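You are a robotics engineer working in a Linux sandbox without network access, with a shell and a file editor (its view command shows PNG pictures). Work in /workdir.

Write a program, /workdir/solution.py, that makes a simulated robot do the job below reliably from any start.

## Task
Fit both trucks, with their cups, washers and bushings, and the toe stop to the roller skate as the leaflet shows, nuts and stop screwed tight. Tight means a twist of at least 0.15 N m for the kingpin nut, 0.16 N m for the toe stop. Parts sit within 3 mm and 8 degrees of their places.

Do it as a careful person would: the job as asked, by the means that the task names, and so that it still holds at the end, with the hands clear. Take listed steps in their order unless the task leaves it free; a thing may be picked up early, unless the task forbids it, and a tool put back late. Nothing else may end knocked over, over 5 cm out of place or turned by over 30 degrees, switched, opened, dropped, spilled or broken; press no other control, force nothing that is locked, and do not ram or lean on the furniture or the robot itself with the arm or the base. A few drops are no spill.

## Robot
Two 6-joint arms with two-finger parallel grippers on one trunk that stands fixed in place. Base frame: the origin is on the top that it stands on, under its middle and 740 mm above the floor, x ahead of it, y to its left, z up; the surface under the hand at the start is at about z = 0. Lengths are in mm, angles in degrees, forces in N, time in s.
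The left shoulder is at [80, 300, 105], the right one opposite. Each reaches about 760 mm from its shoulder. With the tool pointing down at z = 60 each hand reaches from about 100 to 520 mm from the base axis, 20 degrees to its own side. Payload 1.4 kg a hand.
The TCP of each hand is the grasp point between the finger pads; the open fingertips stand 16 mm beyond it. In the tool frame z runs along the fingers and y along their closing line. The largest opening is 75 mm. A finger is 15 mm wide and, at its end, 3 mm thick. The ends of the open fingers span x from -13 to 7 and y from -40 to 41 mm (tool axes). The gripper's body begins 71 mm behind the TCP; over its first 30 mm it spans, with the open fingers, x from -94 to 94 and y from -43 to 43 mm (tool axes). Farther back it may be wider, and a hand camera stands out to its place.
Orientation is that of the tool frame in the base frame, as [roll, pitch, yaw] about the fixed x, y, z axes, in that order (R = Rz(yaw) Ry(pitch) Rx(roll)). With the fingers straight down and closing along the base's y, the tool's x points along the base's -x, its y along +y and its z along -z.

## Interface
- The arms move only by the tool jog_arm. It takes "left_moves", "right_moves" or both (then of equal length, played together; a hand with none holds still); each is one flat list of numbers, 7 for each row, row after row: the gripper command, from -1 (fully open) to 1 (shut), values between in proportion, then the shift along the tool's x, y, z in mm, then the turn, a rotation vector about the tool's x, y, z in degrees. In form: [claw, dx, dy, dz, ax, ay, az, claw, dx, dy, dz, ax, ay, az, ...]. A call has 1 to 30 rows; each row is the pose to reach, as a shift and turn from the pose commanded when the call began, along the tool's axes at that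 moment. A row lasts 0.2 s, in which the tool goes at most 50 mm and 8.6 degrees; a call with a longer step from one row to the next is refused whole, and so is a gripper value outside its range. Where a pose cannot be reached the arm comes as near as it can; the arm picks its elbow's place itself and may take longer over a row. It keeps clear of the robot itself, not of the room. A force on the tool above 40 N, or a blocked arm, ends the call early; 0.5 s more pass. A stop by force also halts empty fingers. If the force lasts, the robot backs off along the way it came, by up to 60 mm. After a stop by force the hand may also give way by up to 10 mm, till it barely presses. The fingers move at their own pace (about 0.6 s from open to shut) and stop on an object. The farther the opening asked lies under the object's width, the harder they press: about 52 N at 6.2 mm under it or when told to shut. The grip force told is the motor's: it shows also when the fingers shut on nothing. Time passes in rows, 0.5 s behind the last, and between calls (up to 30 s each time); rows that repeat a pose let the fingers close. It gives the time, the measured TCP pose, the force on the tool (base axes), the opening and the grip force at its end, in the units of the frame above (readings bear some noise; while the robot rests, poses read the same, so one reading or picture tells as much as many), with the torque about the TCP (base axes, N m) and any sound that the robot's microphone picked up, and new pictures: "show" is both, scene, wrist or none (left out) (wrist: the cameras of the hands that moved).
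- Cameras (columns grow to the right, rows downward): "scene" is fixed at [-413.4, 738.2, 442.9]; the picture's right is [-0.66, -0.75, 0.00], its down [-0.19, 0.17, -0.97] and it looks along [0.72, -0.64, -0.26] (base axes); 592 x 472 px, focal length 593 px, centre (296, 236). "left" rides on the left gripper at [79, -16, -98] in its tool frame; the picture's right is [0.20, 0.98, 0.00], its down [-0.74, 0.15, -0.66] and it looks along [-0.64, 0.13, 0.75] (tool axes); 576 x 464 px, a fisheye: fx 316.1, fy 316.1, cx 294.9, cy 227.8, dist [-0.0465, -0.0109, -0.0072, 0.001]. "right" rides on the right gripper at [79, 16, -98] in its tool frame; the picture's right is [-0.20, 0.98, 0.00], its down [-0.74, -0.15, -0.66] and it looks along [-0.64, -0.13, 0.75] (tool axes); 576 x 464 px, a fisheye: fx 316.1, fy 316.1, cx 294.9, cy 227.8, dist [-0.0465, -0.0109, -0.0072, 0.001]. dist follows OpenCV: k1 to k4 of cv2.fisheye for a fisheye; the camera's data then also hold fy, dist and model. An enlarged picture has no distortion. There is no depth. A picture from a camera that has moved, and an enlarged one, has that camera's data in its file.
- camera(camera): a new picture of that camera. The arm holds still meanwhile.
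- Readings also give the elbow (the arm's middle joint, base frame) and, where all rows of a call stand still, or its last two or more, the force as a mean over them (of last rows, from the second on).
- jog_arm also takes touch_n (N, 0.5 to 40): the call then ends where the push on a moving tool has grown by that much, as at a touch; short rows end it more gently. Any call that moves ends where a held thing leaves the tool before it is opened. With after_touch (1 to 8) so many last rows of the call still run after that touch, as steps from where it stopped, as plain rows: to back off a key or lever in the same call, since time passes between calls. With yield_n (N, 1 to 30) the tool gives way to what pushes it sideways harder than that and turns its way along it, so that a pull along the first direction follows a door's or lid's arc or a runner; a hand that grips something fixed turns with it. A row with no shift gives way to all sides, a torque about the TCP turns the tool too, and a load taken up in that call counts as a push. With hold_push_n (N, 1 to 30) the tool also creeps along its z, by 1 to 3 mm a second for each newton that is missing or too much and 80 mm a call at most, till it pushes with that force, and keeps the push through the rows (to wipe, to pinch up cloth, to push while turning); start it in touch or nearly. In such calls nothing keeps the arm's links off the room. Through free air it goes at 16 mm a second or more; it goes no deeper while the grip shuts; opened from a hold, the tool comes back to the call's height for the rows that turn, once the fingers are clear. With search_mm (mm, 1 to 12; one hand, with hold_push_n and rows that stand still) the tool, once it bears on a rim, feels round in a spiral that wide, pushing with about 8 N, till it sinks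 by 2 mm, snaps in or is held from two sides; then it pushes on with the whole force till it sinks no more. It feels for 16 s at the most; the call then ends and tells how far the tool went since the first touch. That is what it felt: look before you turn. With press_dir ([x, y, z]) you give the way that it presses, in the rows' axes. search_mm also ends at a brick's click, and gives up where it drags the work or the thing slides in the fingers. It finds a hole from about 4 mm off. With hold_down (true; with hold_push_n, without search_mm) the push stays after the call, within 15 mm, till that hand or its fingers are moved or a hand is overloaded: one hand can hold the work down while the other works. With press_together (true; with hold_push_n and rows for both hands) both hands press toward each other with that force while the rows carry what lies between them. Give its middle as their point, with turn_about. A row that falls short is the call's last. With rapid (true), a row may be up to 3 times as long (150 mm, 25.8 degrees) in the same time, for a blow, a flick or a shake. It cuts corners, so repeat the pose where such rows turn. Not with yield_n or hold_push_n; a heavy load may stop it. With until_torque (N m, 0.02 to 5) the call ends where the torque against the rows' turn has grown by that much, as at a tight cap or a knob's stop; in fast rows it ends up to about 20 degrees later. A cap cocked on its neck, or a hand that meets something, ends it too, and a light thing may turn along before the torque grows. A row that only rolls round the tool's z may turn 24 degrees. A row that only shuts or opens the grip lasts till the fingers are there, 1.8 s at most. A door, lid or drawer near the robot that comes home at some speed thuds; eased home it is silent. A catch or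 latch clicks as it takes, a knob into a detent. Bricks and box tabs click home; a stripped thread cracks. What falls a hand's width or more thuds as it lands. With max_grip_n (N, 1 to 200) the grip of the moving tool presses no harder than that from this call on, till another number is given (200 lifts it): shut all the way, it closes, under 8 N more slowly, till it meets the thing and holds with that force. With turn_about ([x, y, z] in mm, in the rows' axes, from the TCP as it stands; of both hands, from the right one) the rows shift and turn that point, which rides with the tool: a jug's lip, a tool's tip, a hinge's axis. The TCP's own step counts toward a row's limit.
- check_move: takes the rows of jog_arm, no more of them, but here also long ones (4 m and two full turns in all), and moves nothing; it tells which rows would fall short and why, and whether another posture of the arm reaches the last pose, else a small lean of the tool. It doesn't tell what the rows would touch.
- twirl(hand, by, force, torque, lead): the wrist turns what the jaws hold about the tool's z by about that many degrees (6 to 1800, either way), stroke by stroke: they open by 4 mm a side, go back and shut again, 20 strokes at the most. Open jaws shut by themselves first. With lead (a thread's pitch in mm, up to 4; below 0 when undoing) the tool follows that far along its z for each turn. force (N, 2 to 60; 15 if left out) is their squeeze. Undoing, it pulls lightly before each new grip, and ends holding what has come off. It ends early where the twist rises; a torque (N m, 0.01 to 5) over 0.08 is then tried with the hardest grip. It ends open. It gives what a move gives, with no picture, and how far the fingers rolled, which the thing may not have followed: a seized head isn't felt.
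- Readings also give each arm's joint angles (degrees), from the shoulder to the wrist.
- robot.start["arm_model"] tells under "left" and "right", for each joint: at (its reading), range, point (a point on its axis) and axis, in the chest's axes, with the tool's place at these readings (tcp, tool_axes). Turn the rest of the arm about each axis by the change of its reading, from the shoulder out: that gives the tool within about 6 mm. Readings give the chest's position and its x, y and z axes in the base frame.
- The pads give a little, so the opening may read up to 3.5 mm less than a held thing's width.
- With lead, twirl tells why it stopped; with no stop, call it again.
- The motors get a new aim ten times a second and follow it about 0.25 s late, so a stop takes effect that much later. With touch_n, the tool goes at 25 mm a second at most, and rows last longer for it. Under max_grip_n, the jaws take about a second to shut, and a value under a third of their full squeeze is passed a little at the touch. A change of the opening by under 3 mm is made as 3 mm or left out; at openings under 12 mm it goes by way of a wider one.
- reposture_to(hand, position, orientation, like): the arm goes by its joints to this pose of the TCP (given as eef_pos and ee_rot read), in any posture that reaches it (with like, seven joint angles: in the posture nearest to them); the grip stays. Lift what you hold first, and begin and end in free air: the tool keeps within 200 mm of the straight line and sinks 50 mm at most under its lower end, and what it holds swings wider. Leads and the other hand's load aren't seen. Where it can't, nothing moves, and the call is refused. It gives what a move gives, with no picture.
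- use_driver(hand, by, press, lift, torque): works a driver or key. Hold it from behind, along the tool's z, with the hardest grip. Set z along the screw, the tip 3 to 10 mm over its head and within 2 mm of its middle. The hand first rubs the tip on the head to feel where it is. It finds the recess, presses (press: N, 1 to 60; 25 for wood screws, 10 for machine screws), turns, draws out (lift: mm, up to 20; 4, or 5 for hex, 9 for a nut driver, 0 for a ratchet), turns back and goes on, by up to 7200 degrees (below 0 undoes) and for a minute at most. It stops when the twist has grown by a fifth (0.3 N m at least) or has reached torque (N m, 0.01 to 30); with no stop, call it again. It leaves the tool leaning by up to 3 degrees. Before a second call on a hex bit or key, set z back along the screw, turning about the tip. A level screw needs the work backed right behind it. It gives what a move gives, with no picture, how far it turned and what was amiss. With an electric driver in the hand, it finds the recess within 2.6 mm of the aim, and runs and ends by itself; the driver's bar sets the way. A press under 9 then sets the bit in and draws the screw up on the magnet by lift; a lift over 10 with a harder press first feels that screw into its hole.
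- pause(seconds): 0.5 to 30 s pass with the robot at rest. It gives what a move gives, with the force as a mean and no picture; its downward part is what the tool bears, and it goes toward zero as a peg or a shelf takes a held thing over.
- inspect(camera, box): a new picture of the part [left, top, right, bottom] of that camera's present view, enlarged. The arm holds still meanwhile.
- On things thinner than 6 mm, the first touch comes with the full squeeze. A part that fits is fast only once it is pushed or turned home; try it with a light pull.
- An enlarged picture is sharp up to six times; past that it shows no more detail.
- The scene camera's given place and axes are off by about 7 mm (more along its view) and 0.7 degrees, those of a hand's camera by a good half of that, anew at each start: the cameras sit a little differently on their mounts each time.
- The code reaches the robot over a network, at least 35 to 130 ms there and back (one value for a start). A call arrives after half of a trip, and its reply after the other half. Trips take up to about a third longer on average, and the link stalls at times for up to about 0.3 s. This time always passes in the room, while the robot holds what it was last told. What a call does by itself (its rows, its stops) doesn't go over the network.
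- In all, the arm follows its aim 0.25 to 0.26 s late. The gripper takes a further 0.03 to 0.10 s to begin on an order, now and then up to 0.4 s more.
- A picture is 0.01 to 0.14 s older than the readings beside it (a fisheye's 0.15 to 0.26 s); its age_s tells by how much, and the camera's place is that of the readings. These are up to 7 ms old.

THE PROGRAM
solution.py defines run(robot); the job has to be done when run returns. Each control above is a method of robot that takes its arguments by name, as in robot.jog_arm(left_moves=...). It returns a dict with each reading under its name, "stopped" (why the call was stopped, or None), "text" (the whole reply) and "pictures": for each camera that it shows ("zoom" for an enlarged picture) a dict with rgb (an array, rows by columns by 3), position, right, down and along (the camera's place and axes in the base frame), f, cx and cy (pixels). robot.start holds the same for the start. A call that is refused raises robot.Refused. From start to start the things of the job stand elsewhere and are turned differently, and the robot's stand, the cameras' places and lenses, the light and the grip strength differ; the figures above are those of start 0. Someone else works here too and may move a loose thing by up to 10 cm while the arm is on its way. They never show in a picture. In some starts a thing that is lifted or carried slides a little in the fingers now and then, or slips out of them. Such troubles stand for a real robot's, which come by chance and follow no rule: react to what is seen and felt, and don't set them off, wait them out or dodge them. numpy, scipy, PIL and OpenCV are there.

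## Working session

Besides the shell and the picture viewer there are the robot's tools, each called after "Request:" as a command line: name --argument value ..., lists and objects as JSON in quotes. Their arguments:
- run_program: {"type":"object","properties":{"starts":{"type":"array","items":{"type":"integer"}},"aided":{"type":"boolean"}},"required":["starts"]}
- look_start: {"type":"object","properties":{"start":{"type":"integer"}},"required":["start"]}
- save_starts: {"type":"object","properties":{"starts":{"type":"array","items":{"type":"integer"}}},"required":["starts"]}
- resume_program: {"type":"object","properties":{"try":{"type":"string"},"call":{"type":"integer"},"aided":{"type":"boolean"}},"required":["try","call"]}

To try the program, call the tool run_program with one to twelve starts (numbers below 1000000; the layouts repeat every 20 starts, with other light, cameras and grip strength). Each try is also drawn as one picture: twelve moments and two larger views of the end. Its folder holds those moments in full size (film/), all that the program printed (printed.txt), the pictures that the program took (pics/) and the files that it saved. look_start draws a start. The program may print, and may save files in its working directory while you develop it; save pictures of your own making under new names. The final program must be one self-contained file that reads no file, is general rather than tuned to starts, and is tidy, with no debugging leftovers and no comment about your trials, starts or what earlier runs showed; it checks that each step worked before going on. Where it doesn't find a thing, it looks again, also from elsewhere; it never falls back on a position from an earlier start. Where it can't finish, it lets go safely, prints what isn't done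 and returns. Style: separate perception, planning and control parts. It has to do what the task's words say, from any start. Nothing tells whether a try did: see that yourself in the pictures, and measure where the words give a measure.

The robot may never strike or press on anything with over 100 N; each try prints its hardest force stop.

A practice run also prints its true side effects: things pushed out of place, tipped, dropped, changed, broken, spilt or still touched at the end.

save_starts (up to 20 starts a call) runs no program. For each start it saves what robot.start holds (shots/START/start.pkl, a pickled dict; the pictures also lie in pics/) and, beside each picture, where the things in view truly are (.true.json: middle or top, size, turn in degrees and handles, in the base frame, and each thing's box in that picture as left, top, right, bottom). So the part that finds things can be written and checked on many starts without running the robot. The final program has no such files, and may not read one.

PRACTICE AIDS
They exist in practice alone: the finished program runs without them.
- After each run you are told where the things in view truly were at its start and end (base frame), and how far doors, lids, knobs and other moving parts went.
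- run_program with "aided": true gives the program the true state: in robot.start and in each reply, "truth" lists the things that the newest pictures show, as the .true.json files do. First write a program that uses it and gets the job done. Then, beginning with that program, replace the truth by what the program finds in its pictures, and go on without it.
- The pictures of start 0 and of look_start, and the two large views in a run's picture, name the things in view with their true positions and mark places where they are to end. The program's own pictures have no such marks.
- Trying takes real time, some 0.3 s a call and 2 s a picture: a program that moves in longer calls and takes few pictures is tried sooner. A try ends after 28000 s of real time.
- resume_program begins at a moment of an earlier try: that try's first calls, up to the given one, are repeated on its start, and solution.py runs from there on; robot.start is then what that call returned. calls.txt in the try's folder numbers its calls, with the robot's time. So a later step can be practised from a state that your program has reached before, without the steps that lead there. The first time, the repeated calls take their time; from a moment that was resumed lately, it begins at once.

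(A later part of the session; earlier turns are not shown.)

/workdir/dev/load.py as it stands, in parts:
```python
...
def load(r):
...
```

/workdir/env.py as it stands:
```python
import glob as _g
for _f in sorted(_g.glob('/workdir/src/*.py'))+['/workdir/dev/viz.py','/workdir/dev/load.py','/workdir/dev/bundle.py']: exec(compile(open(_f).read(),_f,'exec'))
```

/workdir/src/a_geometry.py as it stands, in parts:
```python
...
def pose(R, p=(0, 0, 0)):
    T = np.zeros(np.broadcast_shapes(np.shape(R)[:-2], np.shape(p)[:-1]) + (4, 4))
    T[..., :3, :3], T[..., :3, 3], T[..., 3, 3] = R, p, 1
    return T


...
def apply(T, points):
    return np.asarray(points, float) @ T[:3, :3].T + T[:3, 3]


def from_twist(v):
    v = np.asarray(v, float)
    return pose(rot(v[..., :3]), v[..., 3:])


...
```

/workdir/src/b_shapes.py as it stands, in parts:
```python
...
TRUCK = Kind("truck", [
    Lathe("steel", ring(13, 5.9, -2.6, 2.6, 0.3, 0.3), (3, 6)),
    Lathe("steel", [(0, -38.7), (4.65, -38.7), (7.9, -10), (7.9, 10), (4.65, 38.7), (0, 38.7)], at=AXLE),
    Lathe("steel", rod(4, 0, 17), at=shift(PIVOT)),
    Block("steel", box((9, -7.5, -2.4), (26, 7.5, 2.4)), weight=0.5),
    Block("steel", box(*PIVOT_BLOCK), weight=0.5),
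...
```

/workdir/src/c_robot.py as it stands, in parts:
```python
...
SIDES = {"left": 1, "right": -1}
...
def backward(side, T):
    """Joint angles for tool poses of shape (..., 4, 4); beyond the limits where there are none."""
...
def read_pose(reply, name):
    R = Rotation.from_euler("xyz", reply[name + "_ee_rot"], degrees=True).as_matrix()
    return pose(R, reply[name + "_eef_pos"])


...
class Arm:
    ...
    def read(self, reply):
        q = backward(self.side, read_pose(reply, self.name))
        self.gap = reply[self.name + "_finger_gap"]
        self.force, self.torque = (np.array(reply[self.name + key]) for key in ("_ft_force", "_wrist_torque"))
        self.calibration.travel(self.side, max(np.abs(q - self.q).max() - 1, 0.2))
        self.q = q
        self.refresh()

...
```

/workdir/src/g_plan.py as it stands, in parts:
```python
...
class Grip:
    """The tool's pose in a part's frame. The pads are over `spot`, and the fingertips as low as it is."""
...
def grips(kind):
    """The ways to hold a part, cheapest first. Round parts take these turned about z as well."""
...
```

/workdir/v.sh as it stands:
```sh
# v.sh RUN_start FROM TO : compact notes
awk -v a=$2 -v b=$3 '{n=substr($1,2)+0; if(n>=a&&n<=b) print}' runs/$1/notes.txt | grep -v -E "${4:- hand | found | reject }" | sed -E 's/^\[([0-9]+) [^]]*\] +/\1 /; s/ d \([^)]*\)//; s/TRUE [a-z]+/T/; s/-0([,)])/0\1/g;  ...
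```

View /workdir/pics/m.png

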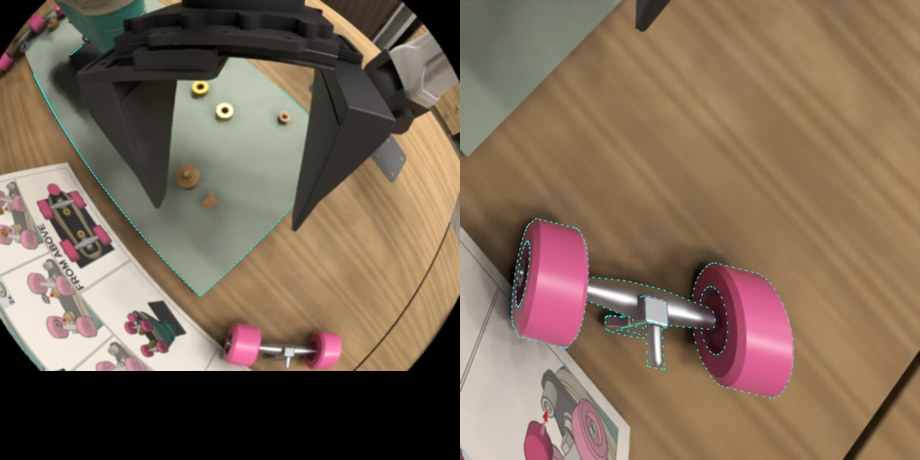

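```bash
cd /workdir && sh v.sh 021_start79 28 66 "XXX" | cut -c1-110; cat > a6.py <<'E'
exec(open('env.py').read())
import sys,pickle
f=open('runs/%s/log.pkl'%sys.argv[1],'rb');a,b=map(int,sys.argv[2:4])
while 1:
    try:r=pickle.load(f)
    except EOFError:break
    if a<=r['n']<=b and r['name']=='jog_arm' and isinstance(r['r'],dict):
        s='left' if 'left_moves' in r['kw'] else 'right';R=r['r']
        print(r['n'],R['time_s'],s,len(r['kw'][s+'_moves'])//7,R[s+'_eef_pos'],R[s+'_ft_force'],R[s+'_finger_gap'],(R['stopped'] or '')[:70],[l for l in R['text'].split('\n') if 'sound' in l or 'heard' in l])
E
python3 a6.py 021_start79 28 64
```

```text
30 hand l True (-0.3,.6,.5,4.8,.2,3.7)
31 part .85 cup(-106.0,15.5,18.0) t1 T(-1,1,2) t0
34 part .68 cup(-105.6,16.2,17.7) t0 T(-1,1,2) t0
38 held 14.0 (-0.3,.2,-0.2,-1.0,-0.1,-0.7) (0)
43 WIDE r True .71 (-5.0,3.4,-5.9)
43 seen (.62,.70) (.7,.7) cup(-3.5,75.3,232.1) t1 T(0,0,0) t1
48 seen (.66,.70) (.7,.7) cup(-0.7,75.0,220.8) t0 T(0,0,0) t0
52 seen (.63,.67) (.7,.7) cup(.3,75.0,221.0) t0 T(0,0,0) t0
55 seen (.53,.71) (.7,.7) cup(.4,74.6,216.1) t1 T(0,0,0) t1
57 twist (.8,75.5,212.0) lag (-0.2,1.3,1.3,4.0,.3,-0.8) F (-1,0,7) M .04
58 twist (.2,74.2,213.3) lag (-0.1,-0.1,.7,.4,.4,-0.2) F (-2,0,-1) M .01
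59 twist (1.0,75.9,209.8) lag (.1,1.4,.5,3.0,1.9,-0.6) F (0,-3,3) M .13
60 twist (.6,75.0,210.6) lag (-0.1,.2,.3,.5,.5,-0.1) F (0,0,1) M -0.01
60 letgo cup(.6,75.0,210.6) t1 F (0,0,1) 14.0
63 seen (.72) (.6) cup(.0,75.1,211.4) t1 T(0,0,0) t0
63 STEP front cup
63 PICK cup(-113.3,164.8,20.0) t2 right cost 3.6 lean 40 w15 o29 
66 hand r True (.3,.1,-0.1,.9,-4.4,.6)
66 LOSE tru(-16.5,373.5,32.1) t15
28 28.4 right 5 [323.2, -346.1, 163.1] [-1.6, -0.2, -0.4] 75.0  []
29 32.3 left 14 [162.4, -5.0, 119.4] [-0.3, 0.5, 0.5] 29.2  []
32 34.8 left 5 [163.2, -8.4, 58.8] [0.4, -1.4, 0.9] 29.2  []
33 35.6 left 1 [163.3, -9.1, 56.8] [0.7, 0.3, 0.5] 29.2  []
35 37.6 left 6 [164.2, -8.1, 37.1] [-0.4, 0.1, 0.7] 29.2  []
36 39.5 left 3 [163.6, -7.7, 35.4] [0.4, -0.5, 0.5] 14.0  []
37 40.9 left 3 [163.6, -5.2, 52.5] [0.4, 0.2, -0.7] 14.0  []
38 42.5 left 5 [163.7, -4.6, 115.3] [-0.1, 0.3, 0.0] 14.0  []
39 46.9 left 16 [265.3, 52.5, 250.2] [0.4, 0.7, -0.8] 14.0  []
40 48.9 left 7 [266.4, 51.2, 245.0] [-0.1, -0.4, 0.2] 14.0  []
41 53.7 right 16 [214.4, -35.2, 299.1] [0.5, -0.1, -0.4] 75.0  []
44 57.2 left 7 [269.8, 51.0, 234.4] [0.2, -0.8, 0.4] 14.0  []
45 59.2 left 7 [268.7, 51.8, 232.8] [0.7, 0.2, 0.6] 14.0  []
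46 61.2 left 7 [269.1, 51.0, 233.7] [0.5, -0.3, 0.4] 14.0  []
49 64.1 left 7 [268.8, 51.7, 233.7] [0.3, -0.7, 0.0] 14.0  []
50 66.1 left 7 [269.9, 50.9, 233.8] [0.7, 0.1, -0.5] 14.0  []
53 68.7 left 5 [269.9, 50.3, 228.5] [0.4, -0.3, 1.9] 14.0  []
56 74.7 right 16 [322.2, -345.9, 167.4] [0.5, 0.4, 0.1] 75.0  []
57 76.9 left 8 [271.3, 51.8, 225.4] [-0.8, 0.1, 6.8] 14.0  []
58 77.7 left 1 [270.9, 50.7, 226.4] [-1.8, -0.5, -1.4] 14.0  []
59 79.9 left 8 [273.4, 52.0, 224.3] [0.3, -2.8, 3.1] 14.0  []
60 80.7 left 1 [273.0, 51.2, 224.9] [-0.3, 0.2, 1.4] 14.0  []
61 82.1 left 3 [272.8, 51.4, 224.5] [-0.5, -0.4, 0.5] 22.0  []
62 83.3 left 3 [271.9, 51.6, 247.5] [-1.4, 0.3, -0.9] 22.0  []
64 90.6 left 20 [324.8, 344.9, 164.9] [-0.6, 0.5, 0.6] 22.0  []
```

```bash
cd /workdir && for s in 47 68 78 61 69 75; do echo == $s; grep -E -B1 -A4 "TROUBLE.*(left the tool|gripped|slipped|out of reach)" <(grep -v -E " hand | reject | part " runs/021_start$s/notes.txt) | sed -E 's/^\[([0-9]+) [^]]*\] +/\1 /; s/ d \([^)]*\)//; s/TRUE [a-z]+/T/; s/; the commanded pose is now the measured one//; s/was stopped: stopped//' | cut -c1-130; done
```

```text
== 47
365 held 19.4 (-0.0,0.4,0.0,-1.3,-0.0,-0.3) (-15)
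366 TROUBLE the right arm  in row 10 (right hand): the held thing left the tool fit place travel follow
366 letgo bus(148.9,-161.9,243.0) t10 F (1,1,-0) 0.0
367 LOSE bus(148.9,-161.9,243.0) t10
369 LOSE tru(75.4,-284.6,26.1) t27
413 PICK bus(-27.4,354.3,10.6) t91 left cost 4.3 lean 75 w21 o31 
== 68
60 LOSE cup(85.3,296.2,23.4) t36
60 TROUBLE a cup lay where it can't be gripped run run fit fetch
70 found 0.77 cup(-95.4,-8.0,18.5) t1 (0) T(-1,-2,1) t0
70 PICK cup(-95.4,-8.0,18.5) t1 right cost 1.9 lean 40 w15 o29 
81 held 13.3 (-0.1,0.3,0.2,-0.6,-0.0,-1.3) (0)
87 seen (0.57,0.67) (0.6,0.6) cup(0.3,-67.2,229.2) t2 T(-0,0,-0) t1
--
289 held 13.6 (0.3,0.0,-0.2,-1.0,0.1,-0.3) (0)
290 TROUBLE the right arm  in row 4 (right hand): the held thing left the tool fit place travel follow
290 letgo tru(99.2,-218.8,205.8) t15 F (-2,-1,-2) 0.0
291 LOSE tru(99.2,-218.8,205.8) t15
294 found 0.47 tru(66.0,-229.0,34.0) t5 (0) T(0,0,-1) t5
295 PICK tru(66.0,-229.0,34.0) t5 right cost 7.1 lean 46 w23 o37 
--
561 seen (0.00) (0.4) nut(0.0,39.0,246.3) t0 T(0,0,-0) t0
564 TROUBLE the rear nut couldn't be turned: stopped in row 2 (left hand): the held thing left the tool run fit tighten stroke
566 TIGHTEN
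568 seen (0.26) (0.4) nut(0.2,39.0,246.1) t0 T(-0,0,-0) t0
568 seen (0.26) (0.4) nut(0.2,39.0,246.2) t0 T(-0,0,-0) t0
570 seen (0.00) (0.4) nut(0.2,39.0,246.2) t0 T(-0,0,-0) t0
== 78
211 held 18.9 (0.1,-0.1,-0.2,0.4,0.0,-1.7) (-20)
212 TROUBLE the right arm  in row 8 (right hand): the held thing left the tool fit place travel follow
212 letgo bus(59.7,-82.6,281.1) t12 F (1,0,1) 0.0
213 LOSE bus(59.7,-82.6,281.1) t12
216 found 0.68 bus(95.4,-113.4,19.3) t2 (-8) T(1,-1,-1) t0
216 PICK bus(-47.5,164.5,18.7) t2 right cost 1.8 lean 46 w21 o35 
--
319 LOSE tru(86.7,-345.3,11.4) t89
319 TROUBLE a truck lay where it can't be gripped run run fit fetch
322 found 0.48 tru(105.5,-362.3,17.8) t29 (0) T(-1,-1,-3) t28
322 PICK tru(105.5,-362.3,17.8) t29 right cost 12.2 lean 56 w15 o29 DETOUR (-101,-445,8)
333 held 13.7 (0.1,0.3,-0.0,-0.5,0.1,-0.8) (0)
339 letgo tru(-100.9,-448.0,11.2) t26 F (1,-0,-2) 13.7
--
429 LOSE bus(-139.3,-257.2,13.2) t46
429 TROUBLE a bushing lay where it can't be gripped run run fit fetch
433 found 0.72 bus(-143.6,-307.0,7.1) t2 (-6) T(1,-0,-1) t0
433 PICK bus(-143.6,-307.0,7.1) t2 right cost 7.3 lean 12 w21 o31 DETOUR (-43,-433,6)
446 held 20.2 (0.2,0.2,-0.0,-0.3,0.0,-1.2) (-22)
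450 letgo bus(-42.7,-434.3,8.7) t0 F (-0,0,2) 20.2
--
637 PICK nut(-107.2,-110.8,20.0) t1 right cost 2.4 lean 46 w22 o36 
648 TROUBLE the right arm  in row 1 (right hand): the held thing left the tool fetch pick slide follow
648 letgo nut(-106.6,-109.6,36.4) t0 F (1,-1,-1) 0.0
649 LOSE nut(-106.6,-109.6,36.4) t0
653 found 0.44 nut(-107.1,-109.4,19.4) t2 (6) T(-1,-1,-1) t0
653 PICK nut(-107.1,-109.4,19.4) t2 right cost 4.0 lean 40 w22 o36 
== 61
489 held 19.5 (-0.0,0.1,0.0,-0.8,-0.0,-0.1) (24)
490 TROUBLE the left arm  in row 8 (left hand): the held thing left the tool fit place travel follow
490 letgo nut(38.7,153.1,269.6) t13 F (1,-0,1) 0.0
491 LOSE nut(38.7,153.1,269.6) t13
494 found 0.52 nut(64.0,161.4,20.4) t1 (8) T(0,-1,-2) t0
494 PICK nut(64.0,161.4,20.4) t1 left cost 1.9 lean 46 w22 o36 
505 held 20.5 (0.1,0.0,0.0,-0.4,0.0,-0.4) (20)
506 TROUBLE the left arm  in row 11 (left hand): the held thing left the tool fit place travel follow
506 letgo nut(75.5,131.8,322.3) t12 F (0,1,-1) 0.0
507 LOSE nut(75.5,131.8,322.3) t12
510 found 0.55 nut(82.0,122.1,20.3) t2 (8) T(1,-1,-2) t0
510 PICK nut(-140.4,133.1,10.4) t48 left cost 2.3 lean 40 w22 o36 
== 69
== 75
755 REFUSED reposture_to it found no way there; nothing moved
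755 TROUBLE the right arm was stopped: out of reach fetch pick trim follow
756 PICK toe(-195.1,-164.3,20.7) t180 right cost 17.7 lean 150 w38 o48 DETOUR (-42,-391,23)
771 held 36.8 (-0.1,-0.2,0.1,0.4,-0.0,-0.9) (0)
775 letgo toe(-43.0,-394.1,21.9) t104 F (0,-0,-0) 36.8
779 TROUBLE a toe stop lies otherwise than it seemed fit fetch put_down confirm
```

```bash
cd /workdir && cat > a7.py <<'E'
exec(open('env.py').read())
import sys,pickle
f=open('runs/%s/log.pkl'%sys.argv[1],'rb');a,b=map(int,sys.argv[2:4]);G={}
while 1:
    try:r=pickle.load(f)
    except EOFError:break
    R=r['r']
    if r['n']==0: G={s:read_pose(R,s) for s in SIDES}
    if r['name']=='reposture_to':
        if a<=r['n']<=b: print(r['n'],'reposture',R if isinstance(R,str) else 'ok')
        if isinstance(R,dict): s=r['kw']['hand'];G[s]=pose(Rotation.from_euler('xyz',r['kw']['orientation'],degrees=True).as_matrix(),r['kw']['position'])
    if r['name']=='jog_arm' and isinstance(R,dict):
        s='left' if 'left_moves' in r['kw'] else 'right';m=r['kw'][s+'_moves'][-7:];G[s]=G[s]@from_twist(m[4:]+m[1:4])
        if R['stopped']: G[s]=read_pose(R,s)
        if a<=r['n']<=b: print(r['n'],s,len(r['kw'][s+'_moves'])//7,R[s+'_eef_pos'],R[s+'_ft_force'],'q',backward(SIDES[s],read_pose(R,s)).round(),'lag',(backward(SIDES[s],G[s])-backward(SIDES[s],read_pose(R,s))).round(1),[l[:400] for l in R['text'].split('\n') if 'reach' in l])
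E
python3 a7.py 021_start75 750 760;python3 a7.py 021_start74 666 673; for s in 60 47 68 69 74 75 77 78 61; do echo -n "$s: "; awk '/TIGHTEN/{t=1;printf "| "} /STEP/{t=0} t&&/ seen /{printf "%s ",$5}' runs/021_start$s/notes.txt | sed 's/(0\././g; s/)//g'; echo; done
```

```text
753 right 3 [130.2, -201.5, 58.0] [0.6, 0.2, 0.1] q [ 68.   9. 125.  77.  97. -13.] lag [-0.   0.4  1.2 -1.6  0.1  0.2] ["right hand out of reach, approached as far as the arm can: row 3 (row 3: the arm would meet the robot's body; short by 4.0 mm and 0.0 degrees)"]
754 right 1 [130.1, -201.5, 58.0] [0.2, 0.9, -0.2] q [ 68.   9. 125.  77.  97. -13.] lag [-0.   0.8  2.4 -3.2 -0.   0.4] ["right hand out of reach, approached as far as the arm can: row 1 (row 1: the arm would meet the robot's body; short by 7.0 mm and 0.0 degrees)"]
755 reposture it found no way there; nothing moved
756 right 6 [131.9, -202.5, 97.0] [-0.1, 0.3, -0.3] q [ 68.   5. 120.  87.  97. -13.] lag [ 0.3  0.   2.6 -2.9 -0.2  0.5] []
757 right 27 [128.2, -200.5, 79.5] [-0.4, 0.0, -0.9] q [ 24.   0. 129.  80.  75.  28.] lag [-0.8  0.9  1.5 -2.   0.4 -0.9] []
666 right 1 [201.5, -173.6, 40.3] [-0.4, 0.0, 0.1] q [  69.  -19.  144.   58.  106. -107.] lag [-0.4 -0.3 -0.  -0.1 -0.4 -0.2] []
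668 right 6 [201.6, -175.2, 26.7] [0.1, 0.3, -0.7] q [  69.  -19.  148.   54.  106. -107.] lag [-0.4  0.4  1.1 -1.5 -0.1 -0.3] ["right hand out of reach, approached as far as the arm can: row 6 (row 6: the arm would meet the robot's body; short by 4.0 mm and 0.0 degrees)"]
669 right 1 [201.6, -175.2, 26.7] [-0.4, 0.7, -0.1] q [  69.  -19.  148.   54.  106. -107.] lag [-0.6  0.8  2.2 -2.9  0.2 -0.4] ["right hand out of reach, approached as far as the arm can: row 1 (row 1: the arm would meet the robot's body; short by 6.0 mm and 0.0 degrees)"]
670 reposture ok
671 right 11 [201.8, -175.2, 105.7] [-0.3, -1.2, -1.0] q [  69.  -24.  132.   75.  106. -108.] lag [-0.2 -0.5 -0.1  0.1  0.  -0.1] []
672 right 26 [293.9, -314.3, 165.3] [-0.9, 0.3, -0.3] q [  1.  -6. 100.  77.  93. -13.] lag [-0.4  0.4 -0.5  0.1 -0.3  0.3] []
673 right 5 [320.8, -345.7, 163.2] [-0.5, 0.9, -0.1] q [-10.  -0.  95.  75.  90.   0.] lag [-0.3  0.4 -0.5 -0.2 -0.4 -0. ] []
60: | .39 .45 .62 .52 .50 .46 .29 | .34 .55 .45 .50 .45 .52 .00 .00 .27 .26 | .59 .63 .63 .64 .57 .55 
47: | .42 .00 .00 .57 .49 .40 .32 .44 
68: | .31 .00 .00 .52 .50 .38 .38 .42 .00 .00 | .26 .26 .00 .00 .53 .26 .25 | .41 .55 .47 .44 .55 .50 .25 .25 | .60 .54 .57 .59 .59 .63 .57 
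69: | .33 .64 .62 .45 .44 .39 .40 .43 .31 | .41 .51 .47 .53 .39 .53 .24 .24 | .67 .63 .10 .08 .53 .60 .59 
74: | .30 .59 .53 .44 .43 .50 .50 .46 .17 .16 
75: | .35 .53 .36 .40 .43 .47 .43 .17 .16 | .46 .49 .48 .29 .24 .31 .35 .34 .32 .42 .37 | .68 .63 .32 .00 .00 .65 .66 
77: | .36 .00 .00 .58 .52 .51 .53 .50 .00 .00 .06 .05 | .34 .48 .54 .41 .58 .48 .46 .24 .24 | .64 .64 .58 .73 .66 .55 
78: | .34 .52 .45 .48 .50 .47 .46 .45 .17 .21 | .44 .51 .56 .36 .40 .54 .54 .39 .38 | .72 .75 .00 .00 .57 .58 .58 .71 
61: | .32 .55 .42 .39 .47 .44 .22 .22 | .38 .00 .00 .52 .45 .33 .40 .43 .25 .30 | .70 .70 .00 .00 .00 .00 .61 .72 
```

```bash
cd /workdir && cat src/e_x_spot.py; grep -n "^def \|^class \|    def " src/d_fit.py
```

```text
class Spotter:
    """Finds what may be loose parts, other than the known ones, in a wide picture."""

    def __init__(self, world, picture):
        self.picture, solids, uv = picture, solids_of(world.scene()), picture.grid(2)
        solids += solids_of([(SURROUNDINGS, world.bench), *[link for arm in world.arms for link in arm.links()]])
        self.depth, which = render(picture, picture.camera, solids, uv)
        paints = np.array([solid.paint for solid, _, _ in solids] + ["any"])[which]
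        inside = picture.shows(picture.rays(uv), 1)
        ground = cv2.erode(np.uint8(np.isin(which, (0, 1, 2)) & inside & (self.depth < 600)), np.ones((3, 3))) > 0
        owners = np.array([frame for _, frame, _ in solids] + [None])[which]
        ground &= cv2.dilate(np.uint8(np.isin(paints, ("yellow", "pink", "steel"))), np.ones((7, 7))) == 0
        colours = picture.colours(picture.rgb[::2, ::2])
        yellow, pink = (likeness(paint, *colours) > 0.5 for paint in ("yellow", "pink"))
        steep = norm(np.stack(np.gradient(np.log(picture.rgb.mean(-1) + 15)), -1))
        steep = cv2.dilate(steep, np.ones((2, 2)))[::2, ::2] > 0.055
        table, raised_ground = (cv2.erode(np.uint8(np.isin(which, k)), np.ones((5, 5))) > 0 for k in ((0,), (1,)))
        raised_ground |= cv2.erode(np.uint8(which == 2), np.ones((7, 7))) > 0
        plain = (raised_ground & steep) | (table & (likeness("wood", *colours) < 0.5))
        plain &= cv2.dilate(np.uint8(yellow | pink), np.ones((7, 7))) == 0
        self.masks = {"yellow": yellow & ground, "pink": pink & ground, "steel": plain & ground}
        self.gone = []
        for part in world.loose(BUSHING, NUT, STOP, TRUCK):
            painted = (owners == part.frame) & (paints != "steel") & inside & (self.depth < 450)
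            if painted.sum() > 60 and (yellow | pink)[painted].mean() < (0.6 if part.kind is TRUCK else 0.2):
                self.gone.append(part)
        self.wheel_signs = np.float32(np.where(pink, np.where(ground, 1, 0.5), -1) * inside
                                      * ~np.isin(paints, ("finger", "teal", "sole", "pink")))

    def spots(self, paint):
        """The places and areas (square mm) of patches of a paint, largest first."""
        mask = cv2.morphologyEx(np.uint8(self.masks[paint]), cv2.MORPH_CLOSE, np.ones((3, 3)))
        count, labels, _, middles = cv2.connectedComponentsWithStats(mask)
        areas = np.bincount(labels.ravel(), np.minimum(2 * self.depth / self.picture.focal[0], 5).ravel() ** 2)
        return [(self.picture.on_level(2 * middles[i], 33 if paint == "pink" else 16), areas[i])
                for i in np.argsort(-areas) if i > 0 and areas[i] > 50]

    def axle(self, place):
        """The best pose for a truck's axle with a wheel near a place, and the share of the wheels that is pink."""
        rims = np.concatenate([np.c_[heading(np.arange(0, 360, 30))[:, :2] * 25, np.full(12, along)]
                               for along in (-67, -43, 43, 67)])[:, [0, 2, 1]]
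        rng, count = np.random.default_rng(0), 1500
        yaw = rng.uniform(0, 360, count)
        guesses = np.c_[np.zeros(count), yaw, place + heading(yaw + 90) * rng.uniform(0, 60, (count, 1))]
        for scatter in (2.5, 1.5, 1, 0.6, 0.3):
            guesses = guesses + scatter * rng.standard_normal((count, 5)) * (1, 3, 3, 3, 1.5)
            guesses[:, 0], guesses[:, 4] = guesses[:, 0].clip(-7, 7), guesses[:, 4].clip(27, 42)
            T = pose(rot(guesses[:, 1:2] * EZ) @ rot(guesses[:, :1] * EX), guesses[:, 2:])
            uv = np.float32(self.picture.project(place_beads(T, rims)) / 2)
            shares = cv2.remap(self.wheel_signs, uv[..., 0], uv[..., 1], cv2.INTER_LINEAR).mean(1)
            guesses = np.repeat(guesses[np.argsort(-shares)[:count // 30]], 30, 0)
        return T[shares.argmax()], shares.max()


def resting_poses(kind, picture, place):
    """The ways in which a round part may lie where the picture shows this place."""
    axes = [EZ, *heading(np.arange(0, 180, 15)), *unit(heading(np.arange(0, 360, 30)) + EZ)]
    if kind is WASHER:
        axes = axes[:1]
    elif not kind.two_sided:
        axes += [-axis for axis in axes[:13]]
    poses = [pose(rot_onto(EZ, axis), picture.on_level(picture.project(place), level + kind.drop(axis)))
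             for axis in axes for level in (0, MAT_TOP, STAND_TOP)]
    return [T for T in poses if supported(kind, T, 12)] or poses


def nearest_twin(kind, T, wanted):
    """Of the poses in which a part looks as it does at T, the nearest to a wanted one."""
    if kind is TRUCK:
        return T
    axis = T[:3, 2] * (np.sign(T[:3, 2] @ wanted[:3, 2] + 1e-9) if kind.two_sided else 1)
    return pose(rot_onto(wanted[:3, 2], axis) @ wanted[:3, :3], T[:3, 3])


def supported(kind, T, leeway):
    """Whether a round part has a floor under it, give or take `leeway` sideways."""
    levels = floor_level(T[:3, 3] + leeway * heading(np.arange(0, 360, 45)))
    return np.abs(levels - T[2, 3] + kind.drop(T[:3, 2])).min() < 5.5


def best_match(scene, picture, guesses, sweep_mm, doubt):
    """Of some guessed parts, the one that a close-up bears out best, fitted, and the share of its edges seen."""
    scale, scene = picture.scale(guesses[0].centre), visible_scene(scene, picture)

    def with_part(part):
        return scene + [(part.kind.shape, part.frame)]

    merits = [Outline(picture, with_part(part), [part.frame], 8).sweep(sweep_mm * scale)[1] for part in guesses]
    upright = [i for i, part in enumerate(guesses) if part.axis[2] == 1]
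    results = []
    for part in (guesses[i] for i in {*np.argsort(merits)[-6:], *upright}):
        part.doubt(*doubt)
        fit = Fit([picture], with_part(part), [part.frame], None, sweep_mm * scale, (int(2.5 * scale + 4), 8, 4), 12, 6)
        merit = (fit.outlines[0].hits - 0.25) @ fit.outlines[0].weight
        likely = part.kind is TRUCK or supported(part.kind, part.frame.T, 3)
        shown = ramp(6 * len(fit.outlines[0].uv) / scale / part.kind.radius, 1.5, 4.5)
        results.append((merit * (1 if likely else 0.6), part, shown * fit.support(part.frame)))
    return max(results, key=lambda result: result[0])[1:]


def visible_scene(scene, picture):
    """The scene without the solids that the picture doesn't show."""
    solids = solids_of(scene)
    return [([solids[i][0]], solids[i][1]) for i in np.unique(render(picture, picture.camera, solids, picture.grid(12))[1])
            if i >= 0]


def identify_round(scene, picture, place, kinds):
    guesses = [Part(kind, T) for kind in kinds for T in resting_poses(kind, picture, place)]
    return best_match(scene, picture, guesses, 15, (6, 6, 8, 1.5))


def identify_truck(scene, picture, axle):
    """Fits the wheels first, then tries the hanger on either side at all angles about the axle."""
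    wheels, scale = Frame(axle @ shift(-AXLE[:3, 3]), (4, 0.01, 5, 6, 6, 6)), picture.scale(axle[:3, 3])
    Fit([picture], scene + [(TRUCK.shape[1:2] + TRUCK.shape[-2:], wheels)], [wheels], None, 0,
        (int(9 * scale), int(4 * scale), 5), 24, 6)
    level = wheels.T @ turn(EY * np.arctan2(wheels.T[2, 0], wheels.T[2, 2]) / DEG, AXLE[:3, 3])
    guesses = [Part(TRUCK, level @ turn(EZ * yaw, AXLE[:3, 3]) @ turn(-EY * roll, AXLE[:3, 3]))
               for yaw in (0, 180) for roll in range(-10, 140, 9)]
    return best_match(scene, picture, guesses, 1.5, (4, 2, 3, 3))


def facets(scene, picture, part):
    """How far (mm) a ring's rims swell and shrink twelve times round, as those of a nut do."""
    outline = Outline(picture, scene, [part.frame], 2)
    local, scale = apply(inverse(part.frame.world), outline.points), picture.scale(part.centre)
    offsets, merits = outline.search(int(0.8 * scale) + 1, 1)
    gain = (outline.gain @ part.frame.world[:3, :2] * unit(local[:, :2])).sum(1)
    angle, waves = np.arctan2(local[:, 1], local[:, 0]), []
    for outer, upper in itertools.product((False, True), repeat=2):
        rows = ((norm(local[:, :2]) > 8) == outer) & (local[:, 2] * (2 * upper - 1) > 4.5) & (merits[:, 0] > 0.2)
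        if rows.sum() > 30:
            smooth = np.concatenate([f(np.outer(angle[rows], range(5))) for f in (np.cos, np.sin)], 1) * gain[rows, None]
            rest = offsets[rows, 0] - smooth @ np.linalg.lstsq(smooth, offsets[rows, 0], rcond=1e-3)[0]
            waves.append((np.clip(rest / gain[rows], -0.25, 0.25) * np.exp(12j * angle[rows]), gain[rows] ** 2 * (0.4 + 0.6 * outer)))
    if not waves:
        return 0.0
    wave, weight = (np.concatenate(each) for each in zip(*waves))
    return 2 * abs(wave @ weight) / weight.sum()


def nut_odds(scene, picture, ring):
    """The log odds that a close-up shows a nut, which is flatter, more angular and paler than a bushing."""
    scale, fitted = picture.scale(ring.centre), []
    for kind in (BUSHING, NUT):
        part = Part(kind, ring.frame.T)
        part.doubt(4, 4, 8, 4)
        fit = Fit([picture], scene + [(kind.shape, part.frame)], [part.frame], None, 0, (int(scale + 4), 4), 12, 3)
        fitted.append((fit.support(part.frame), part))
    part = max(fitted, key=lambda each: each[0])[1]
    scene = scene + [(part.kind.shape, part.frame)]
    solids, uv = solids_of(scene), picture.project(part.centre) + np.mgrid[-14:14:50j, -14:14:50j].T * scale
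    own = cv2.erode(np.uint8(render(picture, picture.camera, solids, uv)[1] == len(solids) - 1), np.ones((3, 3)))
    if not own.any():
        return 0.0
    rgb = picture.sample(uv)[own > 0]
    pallor = min(np.percentile(rgb[:, 2] / (rgb[:, 1] + 0.1), 20) * np.exp(picture.cast[1]), 0.32)
    odds = 60 * facets(scene, picture, part) + 29 * (fitted[1][0] - fitted[0][0]) + 38 * pallor - 0.023 * rgb.mean() - 8
    return np.clip(odds, -8, 8)
10:def ramp(x, zero, one):
14:def likeness(paint, rg, gb, grey):
38:class Lens:
41:    def __init__(self, data):
47:    def _bend(self, theta):
50:    def pixels(self, X):
57:    def rays(self, uv):
65:    def grid(self, step):
68:    def shows(self, X, margin=4):
74:class Picture(Lens):
77:    def __init__(self, data, camera, cast=(0.0, 0.0)):
82:    def colours(self, rgb):
87:    def reduced(self, coarseness):
98:    def sample(self, uv):
103:    def project(self, points):
106:    def scale(self, point):
111:    def on_level(self, uv, z):
118:def solids_of(scene):
123:def cast_rays(solids, eye, rays):
136:def render(lens, camera, solids, uv):
143:class Outline:
146:    def __init__(self, picture, scene, drawn, spacing=6.0):
173:    def of(self, frame):
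177:    def jacobian(self, frames):
186:    def sweep(self, reach):
193:        def shifted(layer, uv):
210:    def search(self, reach, keep=4):
237:class Fit:
245:    def __init__(self, pictures, scene, frames, drawn=None, sweep=0, reaches=(14, 5), seeds=12, spacing=6.0):
264:    def _solve(self, J, offsets, merits, weight, stiffness, strayed, reach, seeds):
288:    def support(self, frame=None, view=None):
294:    def covariance(self, frame):
```

```bash
cd /workdir && cat > t6.py <<'E'
exec(open('env.py').read())
poly=np.array([(6,0,16),(-6.6,0,16),(-28.5,0,-9.4),(-70,0,-57),(6,0,-57)])
def ev(g):
    P=np.float32(apply(g.pose,poly)[:,[0,2]])
    gap=-cv2.pointPolygonTest(P,(24,9.2),True)-7.9
    X=np.mgrid[24:39.2:0.5,-1.5:9.7:0.5].reshape(2,-1).T
    ins=np.array([cv2.pointPolygonTest(P,tuple(map(float,x)),False)>0 for x in X])
    return gap,ins.sum()/4
for g in grips(TRUCK):
    if g.width==15: print(g.lean,np.round(ev(g),1))
for lean in (45,55,65,75,88,100):
    best=[]
    for x in np.arange(34,46,0.5):
        for z in np.arange(-10,2,1.0):
            gap,a=ev(Grip((x,0,z),0,-lean,15,0))
            if gap>1.5: best.append((a,x,z,round(gap,1)))
    print(lean,sorted(best)[-3:])
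E
python3 t6.py | sed 's/np.float64//g'; grep -E "PICK tru| held" runs/021_*/notes.txt | grep -A1 "PICK tru" | grep -v "^--" | sed -E 's/.*PICK tru\([^)]*\)//; s/.*held/ held/' | paste - - | cut -c1-110
```

```text
56 [ 1.7 44.8]
64 [ 1.6 47.5]
50 [ 1.8 45. ]
44 [ 1.6 46.8]
75 [ 1.4 54.8]
88 [ 1.4 66.2]
45 [((74.25), (36.0), (-10.0), 2.1), ((77.5), (36.5), (-9.0), 1.8), ((80.0), (35.5), (-10.0), 1.8)]
55 [((59.25), (37.5), (-9.0), 1.7), ((60.75), (36.5), (-10.0), 2.0), ((65.5), (36.0), (-10.0), 1.7)]
65 [((47.0), (37.5), (-10.0), 1.9), ((47.75), (39.0), (-8.0), 1.6), ((50.75), (37.0), (-10.0), 1.6)]
75 [((45.75), (40.5), (-2.0), 1.8), ((46.75), (40.5), (-4.0), 1.8), ((48.25), (40.5), (-3.0), 1.7)]
88 [((60.0), (39.5), (-2.0), 1.9), ((60.5), (39.5), (-3.0), 1.9), ((63.0), (39.0), (0.0), 1.5)]
100 [((72.0), (38.5), (-2.0), 1.9), ((73.75), (38.5), (-1.0), 1.7), ((74.5), (38.5), (0.0), 1.5)]
 t27 left cost 8.5 lean 40 w23 o37 	 held 23.2 (0.4,0.1,-0.1,0.4,0.2,-0.3) (0)
 t25 right cost 4.7 lean 56 w15 o29 	 held 13.4 (0.1,0.1,-0.1,-0.5,0.0,-0.4) (0)
 t25 left cost 4.9 lean 56 w15 o29 	 held 13.7 (0.2,-0.0,0.1,0.7,0.2,-0.4) (0)
 t29 right cost 16.3 lean 40 w23 o37 DETOUR (62,-401,8)	 held 23.2 (-0.0,-0.1,-0.0,-0.2,-0.0,-0.1) (0)
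 t26 right cost 4.8 lean 56 w15 o29 	 held 13.7 (0.0,-0.3,-0.1,0.4,-0.0,-0.9) (0)
 t19 left cost 15.3 lean 34 w23 o37 DETOUR (59,424,8)	 held 23.1 (0.0,-0.0,0.1,0.7,-0.0,-0.4) (0)
 t26 left cost 4.6 lean 56 w15 o29 	 held 13.5 (0.1,-0.1,-0.3,-0.1,-0.0,-0.4) (0)
 t27 right cost 19.6 lean 34 w23 o37 DETOUR (81,-437,8)	 held 23.1 (0.1,0.2,0.1,0.1,0.0,0.2) (0)
 t20 right cost 8.2 lean 40 w23 o37 	 held 23.1 (-0.1,0.1,-0.2,-0.0,-0.0,0.5) (0)
 t19 left cost 19.7 lean 12 w23 o37 DETOUR (-55,398,8)	 held 23.1 (0.0,-0.1,-0.2,-0.7,0.0,-0.8) (0)
 t26 left cost 5.4 lean 56 w15 o29 	 held 13.6 (0.1,0.0,0.1,-0.8,0.1,-0.6) (0)
 t1 right cost 5.9 lean 44 w15 o29 	 held 13.6 (0.3,0.0,-0.2,-1.0,0.1,-0.3) (0)
 t5 right cost 7.1 lean 46 w23 o37 	 held 23.1 (0.1,0.1,0.1,-0.0,0.0,-0.4) (0)
 t1 left cost 5.1 lean 40 w23 o37 	 held 23.2 (0.0,0.2,-0.1,0.7,0.0,-0.8) (0)
 t25 right cost 15.3 lean 40 w23 o37 DETOUR (59,-406,8)	 held 23.2 (-0.1,0.3,0.2,-0.0,-0.0,-0.1) (0)
 t21 right cost 5.0 lean 50 w15 o29 	 held 13.6 (0.1,0.2,-0.1,0.4,0.0,-1.2) (0)
 t26 right cost 10.6 lean 46 w23 o37 	 held 23.1 (0.1,0.1,-0.3,0.5,0.1,-0.6) (0)
 t27 right cost 7.7 lean 40 w23 o37 	 held 23.1 (-0.6,0.0,-0.1,-0.0,-0.2,-0.5) (0)
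 t26 left cost 4.7 lean 56 w15 o29 	 held 13.6 (0.1,0.0,-0.2,-1.4,-0.0,-1.3) (0)
 t26 right cost 17.0 lean 34 w23 o37 DETOUR (-61,-440,8)	 held 23.2 (-0.0,0.1,0.0,-0.2,-0.0,0.2) (0)
 t26 right cost 5.6 lean 64 w15 o29 	 held 13.6 (-0.0,-0.2,-0.3,-1.2,-0.1,-1.3) (0)
 t24 left cost 5.6 lean 56 w15 o29 	 held 13.7 (0.2,-0.0,-0.0,-1.2,0.1,-0.7) (0)
 t1 right cost 5.7 lean 44 w15 o29 	 held 13.7 (-0.2,-0.1,0.2,-0.9,-0.0,-1.2) (0)
 t19 left cost 14.5 lean 40 w23 o37 DETOUR (-2,379,8)	 held 23.2 (-0.2,0.3,0.5,-0.8,-0.1,-0.4) (0)
 t25 left cost 4.5 lean 56 w15 o29 	 held 13.7 (-0.1,-0.2,0.2,-0.4,-0.0,-0.7) (0)
 t29 right cost 12.2 lean 56 w15 o29 DETOUR (-101,-445,8)	 held 13.7 (0.1,0.3,-0.0,-0.5,0.1,-0.8) (0)
 t27 right cost 8.4 lean 46 w23 o37 	 held 23.1 (-0.4,-0.0,0.1,-0.1,-0.1,-0.5) (0)
```

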